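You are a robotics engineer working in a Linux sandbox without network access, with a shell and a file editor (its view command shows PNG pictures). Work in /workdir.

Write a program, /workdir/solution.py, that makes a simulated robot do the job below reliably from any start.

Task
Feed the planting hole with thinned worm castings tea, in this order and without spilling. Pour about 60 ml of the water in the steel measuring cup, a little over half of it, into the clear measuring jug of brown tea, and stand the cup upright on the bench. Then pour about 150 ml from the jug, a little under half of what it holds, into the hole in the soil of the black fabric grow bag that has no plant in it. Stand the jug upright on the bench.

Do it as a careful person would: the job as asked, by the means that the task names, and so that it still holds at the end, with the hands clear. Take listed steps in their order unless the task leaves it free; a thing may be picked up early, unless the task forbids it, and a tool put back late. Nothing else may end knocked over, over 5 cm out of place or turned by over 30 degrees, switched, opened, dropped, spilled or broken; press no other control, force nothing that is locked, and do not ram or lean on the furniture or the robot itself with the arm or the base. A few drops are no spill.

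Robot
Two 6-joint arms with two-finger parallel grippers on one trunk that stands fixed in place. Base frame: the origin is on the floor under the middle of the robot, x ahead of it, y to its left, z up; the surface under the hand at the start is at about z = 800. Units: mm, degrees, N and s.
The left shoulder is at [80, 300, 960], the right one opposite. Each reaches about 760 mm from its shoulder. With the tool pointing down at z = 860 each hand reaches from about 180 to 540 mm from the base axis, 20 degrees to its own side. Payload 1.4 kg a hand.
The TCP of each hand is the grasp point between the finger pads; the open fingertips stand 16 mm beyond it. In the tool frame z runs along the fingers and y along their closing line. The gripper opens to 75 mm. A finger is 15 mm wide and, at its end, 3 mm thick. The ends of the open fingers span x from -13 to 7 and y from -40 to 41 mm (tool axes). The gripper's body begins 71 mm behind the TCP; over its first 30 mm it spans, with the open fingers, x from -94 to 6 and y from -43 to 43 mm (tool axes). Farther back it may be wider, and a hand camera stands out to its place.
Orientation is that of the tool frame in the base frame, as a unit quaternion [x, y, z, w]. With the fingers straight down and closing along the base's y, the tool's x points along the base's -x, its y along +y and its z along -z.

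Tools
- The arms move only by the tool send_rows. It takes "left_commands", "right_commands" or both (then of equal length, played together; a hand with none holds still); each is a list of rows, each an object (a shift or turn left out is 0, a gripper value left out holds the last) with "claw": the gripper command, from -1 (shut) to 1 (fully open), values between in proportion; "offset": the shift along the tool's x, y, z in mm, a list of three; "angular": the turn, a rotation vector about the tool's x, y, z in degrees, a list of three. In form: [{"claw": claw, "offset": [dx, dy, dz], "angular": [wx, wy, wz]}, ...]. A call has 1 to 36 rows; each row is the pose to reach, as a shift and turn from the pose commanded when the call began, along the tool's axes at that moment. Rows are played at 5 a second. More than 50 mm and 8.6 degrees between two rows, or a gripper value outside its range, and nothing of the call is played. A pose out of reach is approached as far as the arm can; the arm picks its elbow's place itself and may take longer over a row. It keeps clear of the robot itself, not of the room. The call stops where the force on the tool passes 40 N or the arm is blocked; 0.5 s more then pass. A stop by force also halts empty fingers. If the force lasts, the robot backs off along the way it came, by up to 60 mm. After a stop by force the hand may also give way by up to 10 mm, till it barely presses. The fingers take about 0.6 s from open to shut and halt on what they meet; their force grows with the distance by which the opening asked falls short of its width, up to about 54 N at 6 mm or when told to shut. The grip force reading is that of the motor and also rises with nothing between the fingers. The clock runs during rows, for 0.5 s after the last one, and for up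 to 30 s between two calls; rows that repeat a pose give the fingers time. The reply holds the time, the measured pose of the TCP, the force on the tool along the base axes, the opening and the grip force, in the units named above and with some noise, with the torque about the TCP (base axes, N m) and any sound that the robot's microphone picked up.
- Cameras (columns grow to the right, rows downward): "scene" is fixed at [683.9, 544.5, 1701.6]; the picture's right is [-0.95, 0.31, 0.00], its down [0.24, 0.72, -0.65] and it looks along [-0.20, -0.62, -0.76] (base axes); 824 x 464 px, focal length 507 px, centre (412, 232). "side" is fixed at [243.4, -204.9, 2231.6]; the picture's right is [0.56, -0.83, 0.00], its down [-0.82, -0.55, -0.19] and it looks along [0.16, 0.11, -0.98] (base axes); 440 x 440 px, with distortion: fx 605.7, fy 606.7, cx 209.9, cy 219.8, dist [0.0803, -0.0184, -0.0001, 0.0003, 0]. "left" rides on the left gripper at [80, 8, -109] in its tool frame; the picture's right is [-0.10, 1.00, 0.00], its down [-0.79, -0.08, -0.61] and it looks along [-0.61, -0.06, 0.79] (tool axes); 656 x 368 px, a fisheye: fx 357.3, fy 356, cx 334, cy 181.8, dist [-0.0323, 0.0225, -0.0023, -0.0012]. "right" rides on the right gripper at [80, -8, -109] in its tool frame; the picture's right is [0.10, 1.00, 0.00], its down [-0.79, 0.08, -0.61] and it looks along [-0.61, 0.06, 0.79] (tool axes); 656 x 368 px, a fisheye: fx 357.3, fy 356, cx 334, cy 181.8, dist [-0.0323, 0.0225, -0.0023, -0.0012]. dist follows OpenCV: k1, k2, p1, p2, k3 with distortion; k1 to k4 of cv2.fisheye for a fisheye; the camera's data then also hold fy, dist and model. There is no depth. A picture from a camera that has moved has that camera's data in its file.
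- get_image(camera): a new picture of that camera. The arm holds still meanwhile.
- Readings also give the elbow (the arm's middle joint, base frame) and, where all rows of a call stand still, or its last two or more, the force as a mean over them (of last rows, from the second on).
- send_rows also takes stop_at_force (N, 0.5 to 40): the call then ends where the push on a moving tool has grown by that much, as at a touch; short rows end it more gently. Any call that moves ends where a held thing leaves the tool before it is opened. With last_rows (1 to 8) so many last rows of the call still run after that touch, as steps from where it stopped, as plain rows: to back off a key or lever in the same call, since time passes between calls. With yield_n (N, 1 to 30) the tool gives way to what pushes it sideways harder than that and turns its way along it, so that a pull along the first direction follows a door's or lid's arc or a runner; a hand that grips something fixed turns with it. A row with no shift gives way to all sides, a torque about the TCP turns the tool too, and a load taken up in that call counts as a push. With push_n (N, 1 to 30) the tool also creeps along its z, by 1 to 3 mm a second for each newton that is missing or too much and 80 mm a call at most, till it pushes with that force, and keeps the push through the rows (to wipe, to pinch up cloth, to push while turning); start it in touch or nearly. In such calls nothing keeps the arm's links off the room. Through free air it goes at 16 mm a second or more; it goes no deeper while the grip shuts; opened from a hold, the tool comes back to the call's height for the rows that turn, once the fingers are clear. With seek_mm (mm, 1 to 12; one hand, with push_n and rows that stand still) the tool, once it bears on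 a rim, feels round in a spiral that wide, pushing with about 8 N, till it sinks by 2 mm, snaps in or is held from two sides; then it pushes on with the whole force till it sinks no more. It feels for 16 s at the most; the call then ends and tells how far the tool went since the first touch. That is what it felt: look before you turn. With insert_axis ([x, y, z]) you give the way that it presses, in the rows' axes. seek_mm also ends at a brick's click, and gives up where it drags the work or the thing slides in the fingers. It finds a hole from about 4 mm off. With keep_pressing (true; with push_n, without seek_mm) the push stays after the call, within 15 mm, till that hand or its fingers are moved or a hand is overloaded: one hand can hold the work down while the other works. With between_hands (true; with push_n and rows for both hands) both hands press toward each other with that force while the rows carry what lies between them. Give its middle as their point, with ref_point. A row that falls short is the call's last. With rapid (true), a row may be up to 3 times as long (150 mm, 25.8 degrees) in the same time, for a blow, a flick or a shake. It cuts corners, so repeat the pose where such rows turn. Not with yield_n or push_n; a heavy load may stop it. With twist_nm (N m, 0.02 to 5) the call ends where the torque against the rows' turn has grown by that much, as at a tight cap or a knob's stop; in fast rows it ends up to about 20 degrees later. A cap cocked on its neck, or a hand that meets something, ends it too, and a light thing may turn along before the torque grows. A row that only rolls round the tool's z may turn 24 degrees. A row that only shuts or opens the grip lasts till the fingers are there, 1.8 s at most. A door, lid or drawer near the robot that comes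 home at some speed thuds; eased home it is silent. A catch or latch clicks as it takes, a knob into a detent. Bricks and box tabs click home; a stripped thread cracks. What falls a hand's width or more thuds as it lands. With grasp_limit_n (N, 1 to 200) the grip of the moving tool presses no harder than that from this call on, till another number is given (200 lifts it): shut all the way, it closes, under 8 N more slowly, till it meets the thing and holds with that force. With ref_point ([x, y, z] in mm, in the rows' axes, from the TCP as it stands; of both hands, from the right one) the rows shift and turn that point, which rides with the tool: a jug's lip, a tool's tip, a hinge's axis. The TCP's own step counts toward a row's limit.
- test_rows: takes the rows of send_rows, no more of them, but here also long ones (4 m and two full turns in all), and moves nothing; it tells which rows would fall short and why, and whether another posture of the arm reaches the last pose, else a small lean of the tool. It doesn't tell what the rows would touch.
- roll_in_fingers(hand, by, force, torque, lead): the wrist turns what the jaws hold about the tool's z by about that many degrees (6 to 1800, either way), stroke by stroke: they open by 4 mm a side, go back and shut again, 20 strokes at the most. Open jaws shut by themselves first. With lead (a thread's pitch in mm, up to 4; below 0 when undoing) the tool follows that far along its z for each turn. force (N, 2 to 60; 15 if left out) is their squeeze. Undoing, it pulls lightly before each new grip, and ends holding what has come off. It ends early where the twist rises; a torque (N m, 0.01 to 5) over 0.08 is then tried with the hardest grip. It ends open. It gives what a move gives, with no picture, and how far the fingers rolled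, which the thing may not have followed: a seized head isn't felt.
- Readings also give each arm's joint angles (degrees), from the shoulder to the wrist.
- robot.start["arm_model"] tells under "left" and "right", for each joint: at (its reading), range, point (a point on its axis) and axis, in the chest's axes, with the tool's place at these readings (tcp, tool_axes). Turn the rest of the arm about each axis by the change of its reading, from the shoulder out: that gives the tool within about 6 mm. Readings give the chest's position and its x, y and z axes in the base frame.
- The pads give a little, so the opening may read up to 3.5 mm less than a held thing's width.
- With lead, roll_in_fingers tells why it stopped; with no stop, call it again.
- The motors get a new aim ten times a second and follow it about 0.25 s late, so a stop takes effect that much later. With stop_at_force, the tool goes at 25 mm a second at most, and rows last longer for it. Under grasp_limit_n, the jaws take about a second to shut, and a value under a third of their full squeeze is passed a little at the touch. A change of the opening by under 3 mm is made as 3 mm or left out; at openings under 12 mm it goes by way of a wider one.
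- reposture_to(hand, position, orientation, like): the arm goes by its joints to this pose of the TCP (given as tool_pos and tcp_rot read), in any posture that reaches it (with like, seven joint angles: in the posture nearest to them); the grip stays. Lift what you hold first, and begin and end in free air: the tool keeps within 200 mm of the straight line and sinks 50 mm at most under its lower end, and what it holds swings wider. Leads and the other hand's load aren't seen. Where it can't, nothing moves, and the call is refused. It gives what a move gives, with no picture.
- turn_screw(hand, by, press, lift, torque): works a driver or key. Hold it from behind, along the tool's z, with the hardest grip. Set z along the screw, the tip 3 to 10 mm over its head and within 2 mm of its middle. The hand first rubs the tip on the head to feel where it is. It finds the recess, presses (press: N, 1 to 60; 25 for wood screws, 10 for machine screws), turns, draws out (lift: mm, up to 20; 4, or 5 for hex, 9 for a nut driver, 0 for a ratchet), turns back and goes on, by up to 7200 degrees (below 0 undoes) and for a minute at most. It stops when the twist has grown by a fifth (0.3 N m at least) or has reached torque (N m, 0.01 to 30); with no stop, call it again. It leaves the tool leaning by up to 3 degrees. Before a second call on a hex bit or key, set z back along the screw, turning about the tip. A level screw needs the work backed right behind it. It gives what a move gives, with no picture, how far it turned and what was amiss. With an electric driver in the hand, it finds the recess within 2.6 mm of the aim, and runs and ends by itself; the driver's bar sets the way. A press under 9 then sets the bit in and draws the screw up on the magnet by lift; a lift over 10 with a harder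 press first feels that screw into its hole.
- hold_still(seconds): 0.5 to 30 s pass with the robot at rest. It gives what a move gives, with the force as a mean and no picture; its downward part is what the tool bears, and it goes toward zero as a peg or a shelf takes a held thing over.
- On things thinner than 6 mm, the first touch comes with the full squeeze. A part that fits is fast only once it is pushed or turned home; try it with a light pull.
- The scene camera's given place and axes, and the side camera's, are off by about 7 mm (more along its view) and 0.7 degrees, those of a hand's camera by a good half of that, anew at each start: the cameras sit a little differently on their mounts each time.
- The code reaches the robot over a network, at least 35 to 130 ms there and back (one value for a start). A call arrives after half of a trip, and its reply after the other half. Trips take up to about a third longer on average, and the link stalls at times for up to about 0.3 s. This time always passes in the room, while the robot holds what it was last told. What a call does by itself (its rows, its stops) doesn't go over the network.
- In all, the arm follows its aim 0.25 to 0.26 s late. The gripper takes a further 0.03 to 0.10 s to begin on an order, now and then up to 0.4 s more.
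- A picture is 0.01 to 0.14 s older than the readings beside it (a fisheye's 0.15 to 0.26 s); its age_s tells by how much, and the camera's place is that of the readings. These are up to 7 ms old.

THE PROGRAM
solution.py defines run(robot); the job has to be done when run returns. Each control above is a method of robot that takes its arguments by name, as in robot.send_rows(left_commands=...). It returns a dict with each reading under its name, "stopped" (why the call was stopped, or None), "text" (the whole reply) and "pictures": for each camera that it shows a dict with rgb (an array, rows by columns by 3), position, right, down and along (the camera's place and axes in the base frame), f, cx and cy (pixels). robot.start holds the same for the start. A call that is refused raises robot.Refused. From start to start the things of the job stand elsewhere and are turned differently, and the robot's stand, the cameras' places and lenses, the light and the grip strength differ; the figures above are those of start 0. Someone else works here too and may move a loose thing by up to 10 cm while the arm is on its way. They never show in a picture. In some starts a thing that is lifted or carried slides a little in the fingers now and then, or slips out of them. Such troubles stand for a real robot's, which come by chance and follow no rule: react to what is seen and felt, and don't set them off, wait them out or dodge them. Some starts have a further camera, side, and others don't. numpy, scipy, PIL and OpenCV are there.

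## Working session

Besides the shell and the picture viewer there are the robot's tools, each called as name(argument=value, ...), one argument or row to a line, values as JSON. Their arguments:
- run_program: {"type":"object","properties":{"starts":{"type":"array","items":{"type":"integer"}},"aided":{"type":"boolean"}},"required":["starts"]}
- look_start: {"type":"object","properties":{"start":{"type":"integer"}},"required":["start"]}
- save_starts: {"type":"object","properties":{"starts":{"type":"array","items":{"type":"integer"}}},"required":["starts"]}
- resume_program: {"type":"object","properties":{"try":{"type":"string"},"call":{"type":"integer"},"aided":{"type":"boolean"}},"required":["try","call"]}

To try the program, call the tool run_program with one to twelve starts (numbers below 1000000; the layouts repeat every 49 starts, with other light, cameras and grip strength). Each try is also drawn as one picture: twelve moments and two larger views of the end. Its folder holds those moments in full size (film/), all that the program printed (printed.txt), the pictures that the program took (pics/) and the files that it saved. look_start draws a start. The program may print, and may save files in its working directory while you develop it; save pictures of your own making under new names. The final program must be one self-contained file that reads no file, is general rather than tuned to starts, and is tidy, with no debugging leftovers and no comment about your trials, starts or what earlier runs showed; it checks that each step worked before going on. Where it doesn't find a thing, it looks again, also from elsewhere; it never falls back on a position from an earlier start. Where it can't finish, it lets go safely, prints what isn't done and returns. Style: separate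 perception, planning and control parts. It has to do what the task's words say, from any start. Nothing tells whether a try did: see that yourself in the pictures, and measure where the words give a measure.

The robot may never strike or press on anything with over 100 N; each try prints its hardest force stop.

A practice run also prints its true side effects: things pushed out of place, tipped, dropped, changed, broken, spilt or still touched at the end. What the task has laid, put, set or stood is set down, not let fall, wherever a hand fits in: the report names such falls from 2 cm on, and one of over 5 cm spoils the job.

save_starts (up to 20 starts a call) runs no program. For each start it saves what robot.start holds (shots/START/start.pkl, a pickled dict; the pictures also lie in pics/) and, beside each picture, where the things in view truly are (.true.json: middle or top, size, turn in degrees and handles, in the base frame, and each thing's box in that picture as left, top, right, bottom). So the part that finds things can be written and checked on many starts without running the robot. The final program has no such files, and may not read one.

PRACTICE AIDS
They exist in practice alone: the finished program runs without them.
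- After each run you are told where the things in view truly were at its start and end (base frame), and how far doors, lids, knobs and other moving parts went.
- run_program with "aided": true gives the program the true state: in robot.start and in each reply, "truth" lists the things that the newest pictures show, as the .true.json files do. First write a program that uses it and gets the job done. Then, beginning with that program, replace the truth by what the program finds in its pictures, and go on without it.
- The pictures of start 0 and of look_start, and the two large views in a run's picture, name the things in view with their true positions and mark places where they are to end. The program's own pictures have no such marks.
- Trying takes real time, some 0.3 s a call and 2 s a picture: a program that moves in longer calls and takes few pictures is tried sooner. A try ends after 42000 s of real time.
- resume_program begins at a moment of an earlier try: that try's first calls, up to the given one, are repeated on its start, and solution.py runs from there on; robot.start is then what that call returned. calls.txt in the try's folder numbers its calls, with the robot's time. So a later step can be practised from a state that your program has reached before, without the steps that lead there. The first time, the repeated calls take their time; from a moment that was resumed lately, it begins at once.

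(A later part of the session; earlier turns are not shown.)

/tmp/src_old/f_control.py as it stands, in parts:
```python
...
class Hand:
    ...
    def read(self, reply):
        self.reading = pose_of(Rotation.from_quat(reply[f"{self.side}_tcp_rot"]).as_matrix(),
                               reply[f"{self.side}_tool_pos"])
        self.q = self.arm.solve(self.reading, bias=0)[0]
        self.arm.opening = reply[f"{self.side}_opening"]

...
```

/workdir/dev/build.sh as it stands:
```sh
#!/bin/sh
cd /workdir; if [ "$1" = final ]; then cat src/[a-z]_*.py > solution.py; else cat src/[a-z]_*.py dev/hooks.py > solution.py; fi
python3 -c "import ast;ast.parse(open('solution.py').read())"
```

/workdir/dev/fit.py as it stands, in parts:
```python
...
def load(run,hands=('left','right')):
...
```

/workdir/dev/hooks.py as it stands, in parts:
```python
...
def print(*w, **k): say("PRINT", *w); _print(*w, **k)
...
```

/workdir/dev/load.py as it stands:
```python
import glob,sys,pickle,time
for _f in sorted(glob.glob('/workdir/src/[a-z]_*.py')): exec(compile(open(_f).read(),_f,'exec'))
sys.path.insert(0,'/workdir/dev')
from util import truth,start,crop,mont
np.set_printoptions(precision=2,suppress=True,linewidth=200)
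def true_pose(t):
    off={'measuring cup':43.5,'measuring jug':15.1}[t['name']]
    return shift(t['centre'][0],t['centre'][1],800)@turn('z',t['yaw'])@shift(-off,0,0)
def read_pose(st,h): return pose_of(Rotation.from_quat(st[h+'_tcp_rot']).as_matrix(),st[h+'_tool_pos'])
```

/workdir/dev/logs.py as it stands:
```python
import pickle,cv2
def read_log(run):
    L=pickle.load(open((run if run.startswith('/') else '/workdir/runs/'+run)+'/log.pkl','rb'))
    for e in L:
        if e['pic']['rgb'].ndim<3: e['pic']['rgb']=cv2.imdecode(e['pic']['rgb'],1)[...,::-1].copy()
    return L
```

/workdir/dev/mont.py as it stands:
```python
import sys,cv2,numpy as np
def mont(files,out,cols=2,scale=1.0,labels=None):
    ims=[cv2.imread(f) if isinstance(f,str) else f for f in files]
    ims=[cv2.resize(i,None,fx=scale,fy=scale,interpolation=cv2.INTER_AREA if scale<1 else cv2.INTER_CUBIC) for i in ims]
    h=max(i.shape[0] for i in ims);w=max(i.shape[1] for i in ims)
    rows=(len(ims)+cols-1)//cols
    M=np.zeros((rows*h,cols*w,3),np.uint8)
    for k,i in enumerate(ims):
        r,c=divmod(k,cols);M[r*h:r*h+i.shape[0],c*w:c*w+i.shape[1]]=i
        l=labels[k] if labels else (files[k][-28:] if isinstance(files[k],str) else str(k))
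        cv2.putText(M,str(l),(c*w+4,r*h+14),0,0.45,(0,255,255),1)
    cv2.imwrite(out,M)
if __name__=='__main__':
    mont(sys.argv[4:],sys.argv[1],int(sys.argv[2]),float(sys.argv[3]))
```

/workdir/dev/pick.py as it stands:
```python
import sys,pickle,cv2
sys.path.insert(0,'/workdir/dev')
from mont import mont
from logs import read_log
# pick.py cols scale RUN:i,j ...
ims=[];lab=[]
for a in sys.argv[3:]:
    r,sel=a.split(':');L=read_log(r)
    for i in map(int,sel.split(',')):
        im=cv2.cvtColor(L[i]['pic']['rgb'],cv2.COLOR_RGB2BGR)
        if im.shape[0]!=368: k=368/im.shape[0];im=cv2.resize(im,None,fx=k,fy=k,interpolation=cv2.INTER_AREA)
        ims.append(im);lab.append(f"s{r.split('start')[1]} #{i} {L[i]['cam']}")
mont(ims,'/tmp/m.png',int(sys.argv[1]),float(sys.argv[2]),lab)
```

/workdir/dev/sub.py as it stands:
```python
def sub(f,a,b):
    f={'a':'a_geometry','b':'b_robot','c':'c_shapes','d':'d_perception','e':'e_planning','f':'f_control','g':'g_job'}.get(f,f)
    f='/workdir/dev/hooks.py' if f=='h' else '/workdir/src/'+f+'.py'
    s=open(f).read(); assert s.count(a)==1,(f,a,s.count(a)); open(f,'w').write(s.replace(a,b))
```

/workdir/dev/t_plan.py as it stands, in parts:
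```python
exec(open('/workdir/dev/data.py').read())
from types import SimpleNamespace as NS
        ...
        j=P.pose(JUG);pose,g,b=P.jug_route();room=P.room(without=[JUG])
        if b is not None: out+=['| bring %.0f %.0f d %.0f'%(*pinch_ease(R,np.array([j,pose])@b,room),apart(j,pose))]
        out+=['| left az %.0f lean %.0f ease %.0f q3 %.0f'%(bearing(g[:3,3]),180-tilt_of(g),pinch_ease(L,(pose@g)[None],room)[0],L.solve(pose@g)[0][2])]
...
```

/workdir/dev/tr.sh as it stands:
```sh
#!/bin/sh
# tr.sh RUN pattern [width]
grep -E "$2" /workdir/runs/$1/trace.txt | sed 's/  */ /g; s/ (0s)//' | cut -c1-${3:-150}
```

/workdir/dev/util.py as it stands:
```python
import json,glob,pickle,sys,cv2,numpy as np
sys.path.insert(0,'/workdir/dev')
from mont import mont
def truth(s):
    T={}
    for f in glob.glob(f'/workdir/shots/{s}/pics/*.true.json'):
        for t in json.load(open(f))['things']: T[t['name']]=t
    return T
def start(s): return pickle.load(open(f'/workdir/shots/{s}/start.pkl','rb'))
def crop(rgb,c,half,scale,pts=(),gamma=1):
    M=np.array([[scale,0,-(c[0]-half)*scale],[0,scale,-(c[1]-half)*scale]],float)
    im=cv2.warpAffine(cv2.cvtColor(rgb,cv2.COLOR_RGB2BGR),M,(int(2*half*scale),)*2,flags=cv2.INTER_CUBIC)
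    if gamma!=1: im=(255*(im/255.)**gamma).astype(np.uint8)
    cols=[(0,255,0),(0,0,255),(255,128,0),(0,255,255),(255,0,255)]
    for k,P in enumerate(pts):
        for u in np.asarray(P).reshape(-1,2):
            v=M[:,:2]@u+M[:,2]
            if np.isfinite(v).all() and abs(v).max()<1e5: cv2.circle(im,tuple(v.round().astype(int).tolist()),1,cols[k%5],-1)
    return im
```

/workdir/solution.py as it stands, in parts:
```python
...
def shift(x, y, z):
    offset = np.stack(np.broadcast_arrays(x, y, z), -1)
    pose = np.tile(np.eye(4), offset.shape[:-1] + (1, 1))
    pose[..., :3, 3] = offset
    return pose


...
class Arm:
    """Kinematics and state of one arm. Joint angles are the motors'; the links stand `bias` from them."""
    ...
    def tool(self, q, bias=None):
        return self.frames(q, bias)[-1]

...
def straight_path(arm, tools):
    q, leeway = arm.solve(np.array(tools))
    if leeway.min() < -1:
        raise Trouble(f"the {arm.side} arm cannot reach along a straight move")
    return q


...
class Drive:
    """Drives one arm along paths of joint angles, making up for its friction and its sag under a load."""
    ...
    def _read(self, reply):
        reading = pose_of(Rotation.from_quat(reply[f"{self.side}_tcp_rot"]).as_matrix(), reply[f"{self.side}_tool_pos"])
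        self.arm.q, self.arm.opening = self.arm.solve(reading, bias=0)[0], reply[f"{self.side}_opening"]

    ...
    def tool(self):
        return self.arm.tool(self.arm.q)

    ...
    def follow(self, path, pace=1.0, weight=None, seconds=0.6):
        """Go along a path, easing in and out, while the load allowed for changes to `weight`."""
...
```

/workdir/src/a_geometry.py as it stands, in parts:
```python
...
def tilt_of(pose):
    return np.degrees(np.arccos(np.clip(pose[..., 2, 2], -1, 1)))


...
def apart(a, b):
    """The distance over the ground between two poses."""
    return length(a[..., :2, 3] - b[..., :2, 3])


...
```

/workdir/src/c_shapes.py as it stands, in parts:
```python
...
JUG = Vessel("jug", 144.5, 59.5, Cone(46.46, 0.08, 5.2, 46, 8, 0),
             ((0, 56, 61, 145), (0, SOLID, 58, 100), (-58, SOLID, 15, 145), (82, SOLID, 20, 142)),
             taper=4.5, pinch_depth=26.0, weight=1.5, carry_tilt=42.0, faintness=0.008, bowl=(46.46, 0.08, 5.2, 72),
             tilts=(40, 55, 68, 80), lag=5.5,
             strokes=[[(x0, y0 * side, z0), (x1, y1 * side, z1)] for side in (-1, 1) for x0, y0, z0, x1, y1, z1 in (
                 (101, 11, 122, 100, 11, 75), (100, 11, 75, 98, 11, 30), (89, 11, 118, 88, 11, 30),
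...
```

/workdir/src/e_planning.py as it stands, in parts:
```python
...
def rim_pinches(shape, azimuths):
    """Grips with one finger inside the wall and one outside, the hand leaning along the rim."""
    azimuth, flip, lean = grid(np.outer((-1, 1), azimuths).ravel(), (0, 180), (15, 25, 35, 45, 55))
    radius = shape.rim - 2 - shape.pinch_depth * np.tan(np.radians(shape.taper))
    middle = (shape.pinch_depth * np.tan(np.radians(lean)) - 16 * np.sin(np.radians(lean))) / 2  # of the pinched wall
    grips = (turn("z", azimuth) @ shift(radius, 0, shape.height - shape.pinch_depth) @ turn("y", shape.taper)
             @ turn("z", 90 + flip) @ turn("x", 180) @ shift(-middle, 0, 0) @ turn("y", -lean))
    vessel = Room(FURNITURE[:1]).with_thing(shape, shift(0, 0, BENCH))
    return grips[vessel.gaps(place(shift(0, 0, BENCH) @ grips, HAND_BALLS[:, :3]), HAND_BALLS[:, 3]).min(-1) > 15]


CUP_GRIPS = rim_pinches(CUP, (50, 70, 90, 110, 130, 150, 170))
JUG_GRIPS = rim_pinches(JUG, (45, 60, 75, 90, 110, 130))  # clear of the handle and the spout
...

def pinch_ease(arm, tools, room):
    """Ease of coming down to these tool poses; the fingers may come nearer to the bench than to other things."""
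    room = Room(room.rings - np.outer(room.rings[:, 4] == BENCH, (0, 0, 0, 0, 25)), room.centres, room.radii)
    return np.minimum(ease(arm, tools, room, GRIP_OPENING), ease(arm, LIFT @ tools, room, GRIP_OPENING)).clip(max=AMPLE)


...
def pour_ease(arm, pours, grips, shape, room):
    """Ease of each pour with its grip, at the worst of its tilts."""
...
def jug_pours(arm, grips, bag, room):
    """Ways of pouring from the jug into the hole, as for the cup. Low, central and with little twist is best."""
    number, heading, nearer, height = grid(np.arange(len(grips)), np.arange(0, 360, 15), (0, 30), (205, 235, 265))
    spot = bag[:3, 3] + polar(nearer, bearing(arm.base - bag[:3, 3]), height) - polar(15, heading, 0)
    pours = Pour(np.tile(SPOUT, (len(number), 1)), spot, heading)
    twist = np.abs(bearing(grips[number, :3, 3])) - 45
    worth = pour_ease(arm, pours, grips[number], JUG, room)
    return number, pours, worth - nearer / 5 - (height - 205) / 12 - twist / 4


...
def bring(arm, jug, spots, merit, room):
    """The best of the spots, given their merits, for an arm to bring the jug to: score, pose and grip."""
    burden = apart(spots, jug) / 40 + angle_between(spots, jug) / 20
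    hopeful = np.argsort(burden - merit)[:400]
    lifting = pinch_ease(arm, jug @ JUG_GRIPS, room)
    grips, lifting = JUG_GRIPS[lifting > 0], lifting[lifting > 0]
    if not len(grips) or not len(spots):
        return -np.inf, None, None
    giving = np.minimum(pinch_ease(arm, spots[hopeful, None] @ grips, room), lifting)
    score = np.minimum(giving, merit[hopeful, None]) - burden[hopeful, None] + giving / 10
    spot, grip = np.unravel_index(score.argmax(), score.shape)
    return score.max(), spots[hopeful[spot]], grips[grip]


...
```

```bash
cd /workdir && cat > /tmp/ed.py <<'E'
import sys; sys.path.insert(0,'/workdir/dev')
from sub import sub
sub('e','HAND_BALLS[:, 3]).min(-1) > 15]','HAND_BALLS[:, 3]).min(-1) > 10]')
sub('e','''def pinch_ease(''','''def awkwardness(grips):
    """What is taken off the ease of grips that lean far, as they hold less firmly."""
    return 1.5 * np.maximum(135 - tilt_of(grips), 0)


def pinch_ease(''')
sub('e','(height - 205) / 12 - twist / 4','(height - 205) / 12 - twist / 4 - awkwardness(grips[number])')
sub('e','- burden[hopeful, None] + giving / 10','- burden[hopeful, None] + giving / 10 - awkwardness(grips)')
sub('e','worth = pour_ease(arm, pours, grips[number], JUG, room)','worth = pour_ease(arm, pours, grips[number], JUG, room)')
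s=open('/workdir/dev/t_plan.py').read()
s=s.replace("'| bring %.0f %.0f d %.0f'%(*pinch_ease(R,np.array([j,pose])@b,room),apart(j,pose))","'| bring %.0f %.0f d %.0f lean %.0f'%(*pinch_ease(R,np.array([j,pose])@b,room),apart(j,pose),180-tilt_of(b))")
open('/workdir/dev/t_plan.py','w').write(s)
E
python3 /tmp/ed.py; export OMP_NUM_THREADS=1; python3 -c "
exec(open('/workdir/dev/load.py').read())
for G in (CUP_GRIPS,JUG_GRIPS): print(np.unique((180-tilt_of(G)).round(),return_counts=True))"; python3 dev/t_plan.py 16 42 48 3 0 11 17 37 2 1 5
```

```text
(array([15., 25., 35., 45.]), array([28, 28, 26, 24]))
(array([16., 25., 35., 45., 55.]), array([24, 24, 24, 24, 22]))
16 cup az -49 lean 45 ease 50 roll -23 pour 24 | bring 32 50 d 148 lean 45 | left az 37 lean 45 ease 28 q3 61 worth 27 head 240 [-22.  17. 265.]
42 FIRST [543. -60.] 0s cup az 49 lean 45 ease 50 roll 4 pour 42 | bring 50 50 d 30 lean 35 | left az -37 lean 45 ease 40 q3 65 worth 26 head 105 [-26. -10. 265.]
48 FIRST [ 573. -120.] 0s cup az -49 lean 45 ease 45 roll 9 pour 41 | bring 50 50 d 90 lean 35 | left az -37 lean 45 ease 41 q3 66 worth 26 head 105 [-26. -10. 265.]
3 cup az -49 lean 45 ease 50 roll 12 pour 29 | bring 50 50 d 163 lean 45 | left az -37 lean 45 ease 37 q3 88 worth 33 head 90 [  0. -15. 265.]
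0 cup az -49 lean 45 ease 50 roll 25 pour 27 | bring 41 50 d 167 lean 45 | left az -33 lean 55 ease 33 q3 60 worth 16 head 105 [  4. -14. 265.]
11 cup az 49 lean 45 ease 50 roll -10 pour 31 | bring 45 50 d 116 lean 45 | left az 33 lean 55 ease 14 q3 53 worth 14 head 225 [ 11.  11. 265.]
17 cup az 49 lean 45 ease 50 roll -27 pour 42 | bring 50 50 d 168 lean 35 | left az 37 lean 45 ease 36 q3 69 worth 27 head 240 [-21.  23. 265.]
37 cup az 49 lean 45 ease 34 roll -18 pour 27 | bring 44 50 d 201 lean 45 | left az 33 lean 55 ease 18 q3 56 worth 17 head 225 [ 11.  11. 265.]
2 cup az -51 lean 45 ease 50 roll 10 pour 41 | bring 50 50 d 166 lean 35 | left az 37 lean 45 ease 35 q3 64 worth 17 head 240 [-22.  20. 265.]
1 cup az -132 lean 25 ease 50 roll -3 pour 41 | bring 50 50 d 125 lean 35 | left az 37 lean 45 ease 49 q3 69 worth 33 head 240 [  8.  13. 265.]
5 cup az 48 lean 25 ease 50 roll 6 pour 41 | bring 50 50 d 53 lean 25 | left az -37 lean 45 ease 50 q3 68 worth 33 head 135 [ 11. -11. 265.]
```

```bash
cd /workdir && dev/build.sh && python3 -c "import solution"
```

```text
(no output)
```

run_program(
  starts=[3,8,1,48,37,30,34,27,29,12],
  aided=true,
)

```text
start 3: the program ran to its end; ended at 1063 s after 428 calls; force stops 0; side effects: none; picture: runs/017_start3/film.png
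truly, at the start (base frame, mm): measuring cup middle [370.0, -102.0, 826.0], turned 159.0 degrees; measuring jug middle [575.0, -48.0, 872.0], turned -163.0 degrees; potting bench top [810.0, -40.0, 800.0], turned -90.0 degrees; open grow bag middle [550.0, 221.0, 877.0], turned -90.0 degrees; grow bag rim middle [550.0, 220.0, 993.0]; potting scoop middle [685.0, -520.0, 821.0], turned -28.0 degrees; plant label middle [620.0, -665.0, 801.0], turned -75.0 degrees; mycorrhizae pouch middle [809.0, -122.0, 854.0], turned -121.0 degrees
truly, at the end (base frame, mm): measuring cup middle [383.0, -258.0, 826.0], turned 157.0 degrees; measuring jug middle [423.0, -133.0, 872.0], turned -148.0 degrees; potting bench top [810.0, -40.0, 800.0], turned -90.0 degrees; open grow bag middle [550.0, 220.0, 877.0], turned -90.0 degrees; grow bag rim middle [549.0, 220.0, 993.0]
Held up: the jug's handle was not made out.
Held up: the right arm was stopped: stopped in row 6 (right hand): the held thing left the tool; the commanded pose is now the measured one.
Held up: the right arm cannot reach along a straight move.
Water added: 61 ml. Tea poured: 240 ml.
 477.3 ** MOVED measuring cup [384.0, -252.0, 824.0] 152.0 -> [383.0, -258.0, 826.0] 157.0 tilt 0 tcp [263.3, 336.0, 1192.9] [380.
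 565.1 ** MOVED measuring jug [575.0, -49.0, 872.0] -162.0 -> [574.0, -49.0, 873.0] -152.0 tilt 1 tcp [271.1, 7.8, 1047.9] [532.3,
 581.6 !! [('stopped', 'stopped in row 6 (right hand): the held thing left the tool; the commanded pose is now the measured one')]
slides 2

start 8: the program ran to its end; ended at 638 s after 263 calls; force stops 0; side effects: none; picture: runs/017_start8/film.png
truly, at the start (base frame, mm): measuring cup middle [335.0, -126.0, 826.0], turned -55.0 degrees; measuring jug middle [535.0, -104.0, 872.0], turned -97.0 degrees; potting bench top [760.0, -40.0, 800.0], turned -90.0 degrees; open grow bag middle [500.0, 221.0, 877.0], turned -90.0 degrees; potting scoop middle [635.0, -520.0, 821.0], turned -28.0 degrees; grow bag rim middle [500.0, 220.0, 993.0]; mycorrhizae pouch middle [759.0, -122.0, 854.0], turned -121.0 degrees; plant label middle [570.0, -665.0, 801.0], turned -75.0 degrees; pouch top middle [819.0, -157.0, 927.0]
truly, at the end (base frame, mm): measuring cup middle [360.0, -146.0, 826.0], turned -84.0 degrees; measuring jug middle [506.0, -123.0, 872.0], turned -112.0 degrees; potting bench top [760.0, -40.0, 800.0], turned -90.0 degrees; open grow bag middle [500.0, 220.0, 877.0], turned -90.0 degrees; grow bag rim middle [499.0, 220.0, 993.0]
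Water added: 57 ml. Tea poured: 194 ml.
 295.2 ** MOVED measuring cup [354.0, -146.0, 824.0] -92.0 -> [360.0, -146.0, 826.0] -84.0 tilt 0 tcp [262.7, 336.0, 1193.4] [382.
 613.3 ** MOVED measuring jug [503.0, -119.0, 876.0] -110.0 -> [506.0, -123.0, 872.0] -112.0 tilt 0 tcp [457.2, -131.9, 944.9] [25
slides 2

start 1: the program ran to its end; ended at 917 s after 391 calls; force stops 0; side effects: spilled 19 ml or g; something was spilt; picture: runs/017_start1/film.png
truly, at the start (base frame, mm): measuring cup middle [322.0, -68.0, 826.0], turned 73.0 degrees; measuring jug middle [517.0, -213.0, 872.0], turned 60.0 degrees; potting bench top [760.0, -40.0, 800.0], turned -90.0 degrees; open grow bag middle [500.0, 221.0, 877.0], turned -90.0 degrees; grow bag rim middle [500.0, 220.0, 993.0]; potting scoop middle [635.0, -520.0, 821.0], turned -28.0 degrees
truly, at the end (base frame, mm): measuring cup middle [303.0, -18.0, 826.0], turned -178.0 degrees; measuring jug middle [416.0, -131.0, 872.0], turned 71.0 degrees; potting bench top [760.0, -40.0, 800.0], turned -90.0 degrees; open grow bag middle [500.0, 220.0, 877.0], turned -90.0 degrees; grow bag rim middle [500.0, 220.0, 993.0]
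Held up: the right arm was stopped: stopped in row 15 (right hand): the held thing left the tool; the commanded pose is now the measured one.
Held up: the right arm was stopped: stopped in row 20 (right hand): the held thing left the tool; the commanded pose is now the measured one.
Water added: 60 ml. Tea poured: 160 ml.
 197.3 ** MOVED measuring cup [322.0, -68.0, 826.0] 73.0 -> [317.0, -59.0, 826.0] 81.0 tilt 2 tcp [262.8, 337.7, 1192.6] [279.3, -
 201.3 !! [('stopped', 'stopped in row 15 (right hand): the held thing left the tool; the commanded pose is now the measured one')
 277.6 !! [('stopped', 'stopped in row 20 (right hand): the held thing left the tool; the commanded pose is now the measured one')
slides 8

start 48: the program ran to its end; ended at 706 s after 286 calls; force stops 0; side effects: none; picture: runs/017_start48/film.png
truly, at the start (base frame, mm): measuring cup middle [394.0, -68.0, 826.0], turned 164.0 degrees; measuring jug middle [640.0, -64.0, 872.0], turned -170.0 degrees; potting bench top [860.0, -40.0, 800.0], turned -90.0 degrees; open grow bag middle [600.0, 221.0, 877.0], turned -90.0 degrees; grow bag rim middle [600.0, 220.0, 993.0]; potting scoop middle [735.0, -520.0, 821.0], turned -28.0 degrees
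truly, at the end (base frame, mm): measuring cup middle [417.0, -273.0, 826.0], turned 174.0 degrees; measuring jug middle [459.0, -141.0, 872.0], turned -148.0 degrees; potting bench top [860.0, -40.0, 800.0], turned -90.0 degrees; open grow bag middle [600.0, 220.0, 877.0], turned -90.0 degrees; grow bag rim middle [600.0, 220.0, 993.0]
Water added: 56 ml. Tea poured: 157 ml.
 378.4 ** MOVED measuring cup [418.0, -278.0, 826.0] -177.0 -> [417.0, -273.0, 826.0] 174.0 tilt 0 tcp [261.6, 334.7, 1192.3] [436
 680.5 ** MOVED measuring jug [462.0, -137.0, 876.0] -145.0 -> [459.0, -141.0, 872.0] -148.0 tilt 0 tcp [414.0, -136.1, 936.2] [14
slides 0

start 37: the program ran to its end; ended at 630 s after 260 calls; force stops 0; side effects: none; picture: runs/017_start37/film.png
truly, at the start (base frame, mm): measuring cup middle [486.0, -219.0, 826.0], turned -108.0 degrees; measuring jug middle [665.0, -225.0, 872.0], turned 81.0 degrees; potting bench top [860.0, -90.0, 800.0], turned -90.0 degrees; open grow bag middle [600.0, 171.0, 877.0], turned -90.0 degrees; grow bag rim middle [600.0, 170.0, 993.0]; potting scoop middle [735.0, -570.0, 821.0], turned -28.0 degrees
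truly, at the end (base frame, mm): measuring cup middle [448.0, -337.0, 826.0], turned -109.0 degrees; measuring jug middle [489.0, -132.0, 872.0], turned 61.0 degrees; potting bench top [860.0, -90.0, 800.0], turned -90.0 degrees; open grow bag middle [600.0, 170.0, 877.0], turned -90.0 degrees; grow bag rim middle [599.0, 170.0, 993.0]
Water added: 61 ml. Tea poured: 151 ml.
 165.2 ** MOVED measuring cup [486.0, -219.0, 826.0] -108.0 -> [484.0, -212.0, 826.0] -117.0 tilt 1 tcp [262.7, 336.0, 1193.7] [52
slides 0

start 30: the program ran to its end; ended at 614 s after 252 calls; force stops 0; side effects: none; picture: runs/017_start30/film.png
truly, at the start (base frame, mm): measuring cup middle [346.0, -17.0, 826.0], turned -120.0 degrees; measuring jug middle [560.0, -37.0, 872.0], turned 70.0 degrees; potting bench top [810.0, 10.0, 800.0], turned -90.0 degrees; open grow bag middle [550.0, 270.0, 877.0], turned -90.0 degrees; grow bag rim middle [550.0, 270.0, 993.0]; dry leaf middle [776.0, 389.0, 802.0], turned -48.0 degrees; potting scoop middle [685.0, -470.0, 821.0], turned -28.0 degrees; plant label middle [620.0, -615.0, 801.0], turned -75.0 degrees
truly, at the end (base frame, mm): measuring cup middle [370.0, 3.0, 826.0], turned -140.0 degrees; measuring jug middle [498.0, -71.0, 872.0], turned 70.0 degrees; potting bench top [810.0, 10.0, 800.0], turned -90.0 degrees; open grow bag middle [550.0, 270.0, 877.0], turned -90.0 degrees; grow bag rim middle [549.0, 270.0, 993.0]
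Water added: 57 ml. Tea poured: 149 ml.
 586.9 ** MOVED measuring jug [494.0, -75.0, 877.0] 66.0 -> [498.0, -71.0, 872.0] 70.0 tilt 0 tcp [472.3, -44.8, 929.3] [313.1, -2
slides 0

start 34: the program ran to its end; ended at 1166 s after 498 calls; force stops 0; side effects: measuring jug tipped; spilled 7 ml or g; measuring jug was dropped, not set down; picture: runs/017_start34/film.png
truly, at the start (base frame, mm): measuring cup middle [336.0, -95.0, 826.0], turned -59.0 degrees; measuring jug middle [581.0, -162.0, 872.0], turned -42.0 degrees; potting bench top [810.0, -40.0, 800.0], turned -90.0 degrees; open grow bag middle [550.0, 221.0, 877.0], turned -90.0 degrees; grow bag rim middle [550.0, 220.0, 993.0]; potting scoop middle [685.0, -520.0, 821.0], turned -28.0 degrees; plant label middle [620.0, -665.0, 801.0], turned -75.0 degrees
truly, at the end (base frame, mm): measuring cup middle [356.0, -95.0, 826.0], turned -102.0 degrees; measuring jug middle [561.0, 227.0, 901.0], turned 5.0 degrees; potting bench top [810.0, -40.0, 800.0], turned -90.0 degrees; open grow bag middle [550.0, 219.0, 877.0], turned -90.0 degrees; grow bag rim middle [549.0, 219.0, 993.0]
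Held up: the left arm was stopped: stopped in row 3 (left hand): the held thing left the tool; the commanded pose is now the measured one.
Held up: the left arm cannot reach along a straight move.
Held up: the jug was not found standing on the bench.
Held up: the jug was not found standing on the bench.
Held up: the jug was not found standing on the bench.
Held up: the jug was not found standing on the bench.
Held up: the jug was not found standing on the bench.
Not done: pouring the tea into the hole and standing the jug.
Water added: 59 ml. Tea poured: 77 ml.
 203.1 ** MOVED measuring cup [336.0, -95.0, 826.0] -59.0 -> [326.0, -90.0, 826.0] -72.0 tilt 1 tcp [262.6, 334.6, 1193.6] [346.4,
 308.0 ** MOVED measuring cup [348.0, -94.0, 825.0] -114.0 -> [356.0, -95.0, 826.0] -102.0 tilt 0 tcp [263.0, 335.1, 1192.7] [384.
 685.7 !! [('stopped', 'stopped in row 3 (left hand): the held thing left the tool; the commanded pose is now the measured one')]
slides 10

start 27: the program ran to its end; ended at 761 s after 323 calls; force stops 1, the hardest at 44 N; side effects: none; picture: runs/017_start27/film.png
truly, at the start (base frame, mm): measuring cup middle [358.0, -233.0, 826.0], turned 134.0 degrees; measuring jug middle [545.0, -156.0, 872.0], turned -86.0 degrees; potting bench top [810.0, -90.0, 800.0], turned -90.0 degrees; open grow bag middle [550.0, 171.0, 877.0], turned -90.0 degrees; grow bag rim middle [550.0, 170.0, 993.0]; potting scoop middle [685.0, -570.0, 821.0], turned -28.0 degrees; mycorrhizae pouch middle [809.0, -172.0, 854.0], turned -121.0 degrees
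truly, at the end (base frame, mm): measuring cup middle [350.0, -243.0, 826.0], turned 145.0 degrees; measuring jug middle [472.0, -142.0, 872.0], turned -110.0 degrees; potting bench top [810.0, -90.0, 800.0], turned -90.0 degrees; open grow bag middle [550.0, 170.0, 877.0], turned -90.0 degrees; grow bag rim middle [550.0, 170.0, 993.0]
Held up: the right arm was stopped: stopped in row 13 (right hand): the force on the tool passed its limit at 44 N (the readings are from after the stop); the commanded pose is now the measured one.
Water added: 57 ml. Tea poured: 192 ml.
 378.2 !! [('stopped', 'stopped in row 13 (right hand): the force on the tool passed its limit at 44 N (the readings are from afte
 738.2 ** MOVED measuring jug [468.0, -138.0, 879.0] -110.0 -> [472.0, -142.0, 872.0] -110.0 tilt 0 tcp [436.5, -143.7, 916.3] [21
slides 0

start 29: the program ran to its end; ended at 698 s after 277 calls; force stops 0; side effects: none; picture: runs/017_start29/film.png
truly, at the start (base frame, mm): measuring cup middle [294.0, -140.0, 826.0], turned -2.0 degrees; measuring jug middle [527.0, -119.0, 872.0], turned -163.0 degrees; potting bench top [760.0, -40.0, 800.0], turned -90.0 degrees; open grow bag middle [500.0, 221.0, 877.0], turned -90.0 degrees; potting scoop middle [635.0, -520.0, 821.0], turned -28.0 degrees; grow bag rim middle [500.0, 220.0, 993.0]; mycorrhizae pouch middle [759.0, -122.0, 854.0], turned -121.0 degrees; plant label middle [570.0, -665.0, 801.0], turned -75.0 degrees; pouch top middle [819.0, -157.0, 927.0]
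truly, at the end (base frame, mm): measuring cup middle [339.0, -34.0, 826.0], turned -6.0 degrees; measuring jug middle [355.0, -152.0, 872.0], turned -161.0 degrees; potting bench top [760.0, -40.0, 800.0], turned -90.0 degrees; open grow bag middle [500.0, 220.0, 877.0], turned -90.0 degrees; grow bag rim middle [499.0, 220.0, 993.0]
Water added: 56 ml. Tea poured: 141 ml.
slides 0

start 12: the program ran to its end; ended at 725 s after 292 calls; force stops 0; side effects: none; picture: runs/017_start12/film.png
truly, at the start (base frame, mm): measuring cup middle [372.0, -186.0, 826.0], turned 150.0 degrees; measuring jug middle [591.0, -183.0, 872.0], turned 84.0 degrees; potting bench top [810.0, -90.0, 800.0], turned -90.0 degrees; open grow bag middle [550.0, 171.0, 877.0], turned -90.0 degrees; grow bag rim middle [550.0, 170.0, 993.0]; potting scoop middle [685.0, -570.0, 821.0], turned -28.0 degrees; mycorrhizae pouch middle [809.0, -172.0, 854.0], turned -121.0 degrees
truly, at the end (base frame, mm): measuring cup middle [384.0, -288.0, 826.0], turned 153.0 degrees; measuring jug middle [445.0, -138.0, 872.0], turned 80.0 degrees; potting bench top [810.0, -90.0, 800.0], turned -90.0 degrees; open grow bag middle [550.0, 170.0, 877.0], turned -90.0 degrees; grow bag rim middle [549.0, 169.0, 993.0]
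Water added: 66 ml. Tea poured: 236 ml.
 189.0 ** MOVED measuring cup [372.0, -186.0, 826.0] 150.0 -> [377.0, -190.0, 826.0] 161.0 tilt 1 tcp [263.3, 335.1, 1193.1] [411.
 302.3 ** MOVED measuring cup [384.0, -297.0, 823.0] 173.0 -> [384.0, -288.0, 826.0] 153.0 tilt 0 tcp [263.6, 335.2, 1193.2] [404.
 701.2 ** MOVED measuring jug [433.0, -146.0, 880.0] 70.0 -> [445.0, -138.0, 872.0] 80.0 tilt 0 tcp [393.4, -112.4, 951.6] [265.1,
slides 2
```

```bash
cd /workdir && echo == 1; dev/tr.sh 017_start1 'record|pouring|go |SLID|PRINT|take|lifted|close_fit|down|grip right [0-9]\.|MOVED' 140 | head -42; echo == 34;  dev/tr.sh 017_start34 'record|pouring|go |SLID|PRINT|take|lifted|close_fit|down|gauge' 140 | head -50
```

```text
== 1
 179.3 close_fit cup pic 18 0.63 [-3.6 7.5 1. ] 1
 186.1 close_fit cup pic 19 0.64 [ 0.2 -0.6 0.4] 1
 197.3 ** MOVED measuring cup [322.0, -68.0, 826.0] 73.0 -> [317.0, -59.0, 826.0] 81.0 tilt 2 tcp [262.8, 337.7, 1192.6] [279.3, -71.8, 844.
 203.4 PRINT Held up: the right arm was stopped: stopped in row 15 (right hand): the held thing left the tool; the commanded pose is now the
 203.4 down pic 20 open 0.0 ERR top [ 17.8 29.2 -57.2] rot [-1.9 0.6 28.4] tilt 0
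 254.5 close_fit cup pic 24 0.59 [-1.8 4.2 2.3] 1
 261.3 close_fit cup pic 25 0.64 [-0. -1.9 2.8] 1
 279.7 PRINT Held up: the right arm was stopped: stopped in row 20 (right hand): the held thing left the tool; the commanded pose is now the
 279.7 down pic 26 open 0.0 ERR top [ -4.2 16. -65.9] rot [-1.8 0.6 58.4] tilt 0
 335.2 close_fit cup pic 30 0.70 [-2.8 5.6 2.8] 1
 340.8 ** MOVED measuring cup [291.0, -27.0, 826.0] 131.0 -> [303.0, -27.0, 826.0] 114.0 tilt 0 tcp [262.5, 337.3, 1193.4] [286.1, -20.5, 84
 341.8 close_fit cup pic 31 0.62 [ 1.1 -7.4 2. ] 1
 362.0 lifted pic 32 open 5.6 ERR top [4.1 9.3 1.3] rot [-1.1 -0. 40.1] tilt 1
 362.0 take right cup grip az 72 lean 25 q [ 51.4 4.9 117.5 30.3 2.5 -3.1] (2s)
 383.9 record cup done 0.0 lag 0.0
 383.9 go 34.5 43.9 74.0 [ 490.8 -257.8 940.3] 240 pic 36 open 5.6 ERR top [ 6.9 16. 2.9] rot [-7. -8.3 38.6] tilt 12
 403.2 pouring 44.2 pic 37 open 5.6 ERR top [ 8.2 13.3 0.9] rot [-14. -23.4 28.1] tilt 44
 409.9 record cup done 15.8 lag 7.8
 409.9 go 44.2 58.0 50.0 [ 490.8 -257.8 940.3] 240 pic 39 open 5.6 ERR top [ 8.1 13.9 1.9] rot [-6.6 -8.1 38.7] tilt 12
 429.3 pouring 58.3 pic 40 open 5.3 ERR top [13.3 13.9 -0.9] rot [-18.4 -30. 22. ] tilt 58
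 437.5 record cup done 50.7 lag 11.6
 437.5 go 58.3 61.8 50.0 [ 490.8 -257.8 940.3] 240 pic 42 open 5.3 ERR top [10.2 14.7 -2.2] rot [-6.7 -8.5 40.7] tilt 12
 443.8 ** SLID cup [ 5.4 -0.6 8.8] [ 0.9 -1.5 -1.3] opening 5.3
 456.2 pouring 62.1 pic 43 open 5.3 ERR top [12.8 14.5 -0. ] rot [-19.1 -31.1 19.1] tilt 62
 464.5 record cup done 54.1 lag 14.2
 464.5 go 62.1 64.4 50.0 [ 490.8 -257.8 940.3] 240 pic 45 open 5.0 ERR top [10.1 14.6 -6.8] rot [-4.6 -7.8 40.8] tilt 13
 471.1 ** SLID cup [7.1 0.9 9.2] [ 1. -1.4 -1.1] opening 5.0
 486.8 pouring 64.4 pic 46 open 5.0 ERR top [15.4 17.6 -3.1] rot [-17.1 -31.6 19.2] tilt 65
 495.6 record cup done 59.8 lag 14.3
 524.1 down pic 48 open 5.0 ERR top [ 2.9 9.6 -5.4] rot [-1. -0.1 41.5] tilt 0
 530.7 set_down [343. -30.] yaw 140 (1s)
 596.8 ** MOVED measuring jug [517.0, -213.0, 872.0] 60.0 -> [521.0, -209.0, 875.0] 55.0 tilt 3 tcp [264.0, -44.8, 1015.6] [551.6, -261.9, 9
 602.9 lifted pic 55 open 4.8 ERR top [12.3 14.3 0.3] rot [ 3. 2.7 -2.9] tilt 4
 602.9 take right jug grip az -105 lean 35 q [ -0.5 32.8 65. 54.5 -23.1 -33.5] (5s)
 618.2 down pic 56 open 4.8 ERR top [ 6. 13.9 4.9] rot [-1.6 -2.4 -3.2] tilt 3
 624.6 set_down [ 403.1 -150. ] yaw 40
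 705.1 lifted pic 62 open 6.2 ERR top [ 6.5 11.2 2.6] rot [-0.2 1.2 -0.8] tilt 1
 705.1 take left jug grip az 40 lean 35 q [-49.6 42.1 49.8 62. -21. -43.4] (4s)
 711.3 record jug done 0.0 lag 0.0
 718.8 ** SLID jug [11.8 -5. -3.7] [1.7 7.5 4.9] opening 5.0
 728.3 go 58.8 62.2 276.7 [ 501.4 214. 1065. ] 225 pic 66 open 4.2 ERR top [-10.3 15.4 6.4] rot [-6.9 -7.8 2.1] tilt 42
 744.0 pouring 62.1 pic 67 open 3.6 ERR top [-6.4 17.4 3.2] rot [-7.2 -8.9 -0.7] tilt 64
== 34
 181.6 close_fit cup pic 18 0.64 [-3.1 7.4 2.7] 1
 192.4 close_fit cup pic 19 0.52 [-1.2 5.1 0.1] 1
 207.8 lifted pic 20 open 6.2 ERR top [ 1.1 -2.4 0.7] rot [ 1.3 -0.6 -14.5] tilt 1
 207.8 take right cup grip az 49 lean 45 q [ 29.1 9.7 118.8 23.3 -35.6 -40.3] (2s)
 235.0 gauge pic 23 ok merit 0.85 vis 1.00 size 33 293.7 ml [ 2.6 1.2 -3. ]
 235.0 record cup done 0.0 lag 0.0
 235.0 go 34.5 43.9 74.0 [ 555. -134.4 940.5] 140 pic 24 open 6.2 ERR top [-5. -2.6 -0.6] rot [ 2. -3.8 -12.6] tilt 14
 251.9 pouring 44.1 pic 25 open 6.2 ERR top [-5.2 -2.6 -0.6] rot [ 6.4 -8. -8.2] tilt 46
 258.6 gauge pic 26 ok merit 0.84 vis 1.00 size 34 335.9 ml [-0. -0. -0.]
 258.6 record cup done 42.2 lag 0.3
 258.6 go 44.1 50.5 50.0 [ 555. -134.4 940.5] 140 pic 27 open 6.2 ERR top [-4.9 -2. -0.3] rot [ 2.3 -4.4 -12.4] tilt 15
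 275.8 pouring 50.6 pic 28 open 6.2 ERR top [-5.3 -3.1 -1.8] rot [ 6.6 -8.5 -7. ] tilt 53
 283.1 gauge pic 29 ok merit 0.82 vis 1.00 size 34 352.4 ml [-0. -0. -0.]
 283.1 record cup done 58.7 lag 0.9
 303.3 down pic 30 open 5.0 ERR top [-0.6 -3.8 1.9] rot [ 8.8 -4.7 -14.2] tilt 12
 310.0 set_down [357.6 -60. ] yaw -100
 395.2 lifted pic 37 open 4.7 ERR top [ 2.2 -4.1 4.9] rot [-0.1 2.2 -1.8] tilt 3
 395.2 take right jug grip az -55 lean 35 q [11.5 33.6 65.8 48.9 9.7 24.2] (4s)
 417.0 down pic 38 open 4.7 ERR top [-3. 6.8 6.3] rot [-2.9 -0.9 -2.8] tilt 4
 423.8 set_down [ 498. -120.] yaw 20
 499.4 lifted pic 44 open 3.4 ERR top [ -0.6 0.3 -29.1] rot [-3.7 -1.2 11.9] tilt 4
 499.4 take left jug grip az 37 lean 45 q [-40.6 42.7 53.9 37.4 -8.2 -14. ] (6s)
 506.4 gauge pic 45 BAD merit 0.26 vis 1.00 size 40 471.3 ml [ -7. -2.7 -26.1]
 516.3 gauge pic 46 BAD merit 0.27 vis 1.00 size 51 499.8 ml [ -5. -2.4 -27.2]
 525.8 gauge pic 47 ok merit 0.73 vis 1.00 size 36 330.3 ml [ -3.1 7. -17.8]
 525.8 record jug done 0.0 lag 0.0
 542.3 go 58.8 62.3 275.3 [ 556.9 226.8 1065. ] 225 pic 50 open 3.4 ERR top [ 18.9 1.8 -13.7] rot [-6.7 -2.5 10.5] tilt 37
 559.0 pouring 62.0 pic 51 open 3.4 ERR top [21.9 7.5 -3.6] rot [-10.8 -1.4 8.5] tilt 55
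 577.2 ** SLID jug [ -0.5 -17.5 5.9] [-6.2 9.7 4.3] opening 2.5
 581.2 gauge pic 52 ok merit 0.62 vis 1.00 size 36 312.4 ml [-13.9 8.3 -15.4] (1s)
 581.2 record jug done 17.9 lag 7.9
 589.1 ** SLID jug [ 3. 16.8 -7.9] [ 5.7 -9.9 -4.2] opening 2.5
 600.4 go 62.0 68.4 200.3 [ 556.9 226.8 1065. ] 225 pic 55 open 2.5 ERR top [ 21.2 5.1 -18.5] rot [-6. 0.5 9.3] tilt 36
 618.2 pouring 68.6 pic 56 open 2.2 ERR top [28.7 10.9 -3.8] rot [-10.1 0.8 10.5] tilt 61
 627.7 ** SLID jug [1.4 6.2 0.3] [ 4.9 -7.2 -6. ] opening 2.5
 641.8 gauge pic 57 ok merit 0.65 vis 1.00 size 35 253.5 ml [-22.9 14.3 -17. ] (1s)
 641.8 record jug done 76.9 lag 11.8
 650.4 ** SLID jug [ 3.1 -16.1 6.4] [-2.5 9.6 -4.6] opening 2.8
 656.0 ** SLID jug [-3.6 18. -9. ] [ 4.3 -16. 1.5] opening 2.2
 657.4 ** SLID jug [ -0.8 -38.9 10.4] [-11.5 21.6 13.3] opening 2.2
 658.8 ** SLID jug [ 0.3 39.8 -10.5] [ 10.8 -22.8 -12.8] opening 2.2
 660.2 go 68.6 72.3 200.3 [ 556.9 226.8 1065. ] 225 pic 60 open 2.2 ERR top [ 21.3 8.6 -28.1] rot [-0.5 14.6 17.7] tilt 33
 663.9 ** SLID jug [ -6.6 -22.5 8.2] [-8.9 4.2 19.2] opening 2.2
 679.8 pouring 72.5 pic 61 open 2.2 ERR top [16.9 13. 3. ] rot [-26.5 16.4 12.9] tilt 42
 684.0 ** SLID jug [ 9.4 9.2 -4.7] [ 6.7 -5.4 -14.9] opening 2.2
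 685.7 ** SLID jug [ -52.5 320.9 -153.2] [-46.2 -43. -67.3] opening 0.0
 687.8 PRINT Held up: the left arm was stopped: stopped in row 3 (left hand): the held thing left the tool; the commanded pose is now the me
 689.8 down pic 62 open 0.0 ERR top [ -44.6 -104.9 -341.6] rot [65.5 78.4 -6.6] tilt 89
 694.4 PRINT Held up: the left arm cannot reach along a straight move.
 772.9 PRINT Held up: the jug was not found standing on the bench.
```

```bash
cd /workdir && python3 dev/pick.py 3 0.7 017_start1:19,20,21,26,27,49; dev/tr.sh 017_start1 'record jug|pouring|go |SLID|down|gauge' 140 | tail -9; echo == 3;  dev/tr.sh 017_start3 'record|pouring|go |SLID|PRINT|take|lifted|down|grip right [0-9]\.' 130 | tail -22; grep -n "" runs/017_start1/calls.txt | sed -n '72,80p' | cut -c1-200
```

```text
 820.8 gauge pic 73 ok merit 0.93 vis 1.00 size 35 203.7 ml [ -1.2 0.9 -28.4]
 837.9 go 63.6 64.3 201.7 [ 501.4 214. 1065. ] 225 pic 76 open 2.8 ERR top [ 8.4 25.5 -17.1] rot [-4.8 -3.4 10.9] tilt 39
 852.9 pouring 64.0 pic 77 open 2.5 ERR top [13.6 29.8 -5.9] rot [-8. -2.6 10.2] tilt 60
 868.8 ** SLID jug [ -0.6 -23.4 6.6] [-8.7 14.2 4.3] opening 2.5
 870.2 ** SLID jug [ 0.2 22.7 -5.8] [ 7.6 -14.3 -4. ] opening 2.5
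 871.6 ** SLID jug [ -0.6 -19.9 4.9] [-6.9 12.2 4.1] opening 2.5
 874.2 gauge pic 78 ok merit 0.71 vis 1.00 size 36 180.6 ml [-21. 0.7 -21.8]
 888.8 down pic 79 open 2.5 ERR top [ 1.3 14.1 -23.4] rot [-6.4 2.7 11.5] tilt 7
 895.3 set_down [ 405.1 -150.8] yaw 40 (1s)
== 3
 574.2 lifted pic 56 open 5.5 ERR top [10.4 7.3 -6.4] rot [ -1.5 -2.6 116.9] tilt 2
 574.2 take right jug grip az 82 lean 45 q [ 21.3 44.5 46.8 63.4 -40.3 -66.1] (5s)
 581.6 ** SLID jug [-39.3 68.6 98.1] [-25. -8.9 -38.1] opening 0.0
 583.8 PRINT Held up: the right arm was stopped: stopped in row 6 (right hand): the held thing left the tool; the commanded pose i
 583.8 down pic 57 open 0.0 ERR top [ -16.6 40. -114.2] rot [-6.4 6.4 71.5] tilt 0
 588.8 PRINT Held up: the right arm cannot reach along a straight move.
 772.8 lifted pic 72 open 5.2 ERR top [18.1 8.2 -1.3] rot [-1.5 0.5 -3.9] tilt 2
 772.8 take right jug grip az 115 lean 35 q [22.4 41. 52.3 49.3 12.1 22.5] (6s)
 799.5 down pic 73 open 5.0 ERR top [15.9 13.3 3.2] rot [-2.6 -1.4 -4.7] tilt 3
 806.0 set_down [ 423.8 -120. ] yaw -140 (1s)
 912.5 lifted pic 81 open 6.7 ERR top [13.2 6.9 -4.3] rot [-2.7 2. -5.1] tilt 3
 912.5 take left jug grip az -37 lean 45 q [-47.7 29.5 73.4 37.5 25.9 40.2] (5s)
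 921.8 record jug done 0.0 lag 0.0
 936.5 go 58.6 62.0 280.4 [ 540.9 185. 1065. ] 90 pic 85 open 6.3 ERR top [7.3 4.8 2.5] rot [-1.7 -7.1 -3.1] tilt 42
 950.4 pouring 61.7 pic 86 open 5.7 ERR top [8.5 4.4 6.3] rot [ 0.8 -9.8 -0.7] tilt 61
 969.5 record jug done 93.8 lag 4.3
 983.2 go 61.7 64.6 205.4 [ 540.9 185. 1065. ] 90 pic 90 open 4.6 ERR top [5.6 3.6 3.6] rot [ -2.6 -12.5 -1.3] tilt 44
 999.7 pouring 64.6 pic 91 open 4.6 ERR top [8.9 3.1 5. ] rot [ -2.5 -12.2 2.3] tilt 68
1019.1 record jug done 240.5 lag -1.0
1030.9 down pic 93 open 4.0 ERR top [10.5 3.1 0.5] rot [-11.9 -4. -9.4] tilt 13
1037.4 set_down [ 422.5 -113.4] yaw -140 (1s)
1062.9 PRINT Water added: 61 ml. Tea poured: 240 ml.
72:72 203.4 s hold_still
73:73 203.5 s get_image
74:74 205.2 s send_rows
75:75 208.0 s send_rows
76:76 210.1 s send_rows
77:77 212.1 s send_rows
78:78 216.5 s send_rows
79:79 217.9 s send_rows
80:80 220.6 s send_rows
```

View /tmp/m.png

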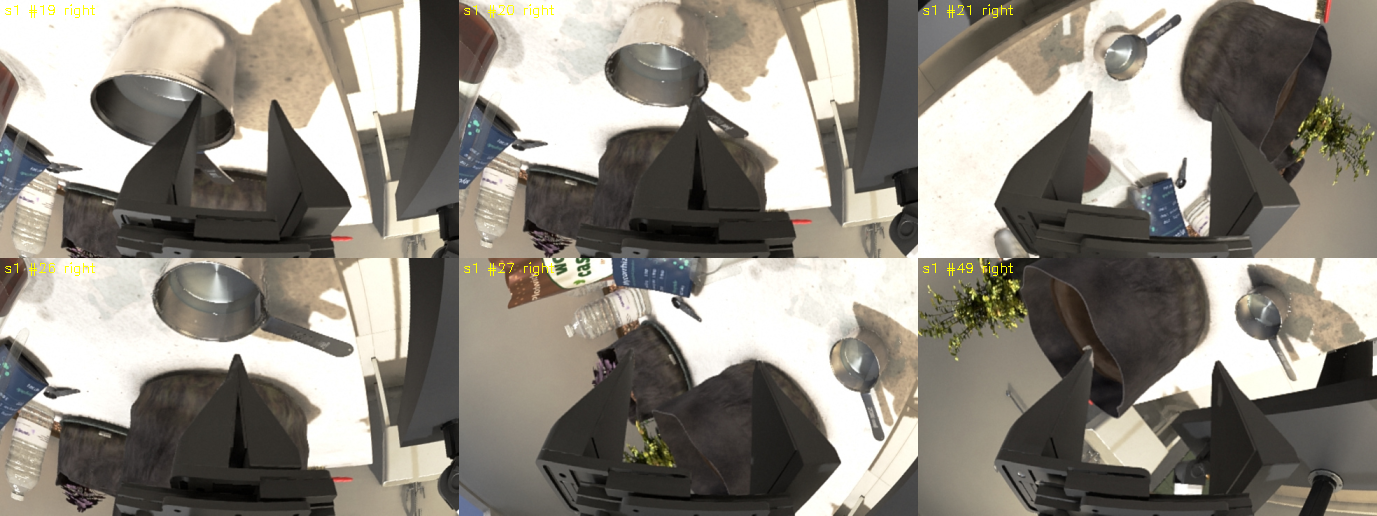

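```bash
cd /workdir && sed -n '64,72p' runs/017_start1/calls.txt; grep -E "grip +right" runs/017_start1/trace.txt | cut -c1-100 | head -8; cat > dev/x2.py <<'E'

exec(HOOKS) if False else None
def run(robot):
    d = Drive(robot, Arm("right")); a = d.arm
    def show(tag):
        r = robot.hold_still(seconds=0.5); d._read(r)
        t = [t for t in r.get("truth", []) if t["name"] == "measuring cup"]
        print(tag, "%.1f" % r["time"], r["right_tool_pos"][2], r["right_opening"], r["right_grip_force"], [(x["foot_top_z"], x["yaw"], x["tilt"]) for x in t])
    robot.get_image(camera="right"); show("start")
    base = a.tool(a.q)
    for h in range(6, 80, 6):
        try: d.follow(straight_path(a, [shift(0, 0, h) @ base]), seconds=0.4)
        except Trouble as e: print(e)
        show(h)
E
cat src/[a-f]_*.py dev/x2.py > solution.py
```

```text
64 186.2 s get_image
65 188.3 s send_rows
66 189.7 s send_rows
67 191.1 s send_rows
68 192.5 s send_rows
69 193.9 s send_rows
70 197.3 s send_rows
71 201.3 s send_rows
72 203.4 s hold_still
 172.3 grip  right 42.0 TRUE [ 309.  -109.7  800.3] yaw 73.0 tilt 0 TRUE [ 509.4 -225.9  799.7] yaw 
 197.3 grip  right 5.0 TRUE [ 309.9 -102.7  801.3] yaw 81.0 tilt 2 TRUE [ 509.4 -225.9  799.7] yaw 6
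 208.0 grip  right 42.0 TRUE [325.8 -74.  800.2] yaw 100.0 tilt 0 TRUE [ 509.4 -225.9  799.7] yaw 60
 220.6 grip  right 75.0 TRUE [325.8 -74.  800.2] yaw 100.0 tilt 0 TRUE [ 509.4 -225.9  799.7] yaw 60
 248.9 grip  right 42.0 TRUE [325.8 -74.  800.2] yaw 100.0 tilt 0 TRUE [ 509.4 -225.9  799.7] yaw 60
 272.4 grip  right 5.3 TRUE [326.6 -69.6 801.1] yaw 105.0 tilt 1 TRUE [ 509.4 -225.9  799.7] yaw 60.
 284.6 grip  right 42.0 TRUE [319.4 -60.1 800.2] yaw 131.0 tilt 0 TRUE [ 509.4 -225.9  799.7] yaw 60
 296.2 grip  right 74.8 TRUE [319.4 -60.1 800.2] yaw 131.0 tilt 0 TRUE [ 509.4 -225.9  799.7] yaw 60
```

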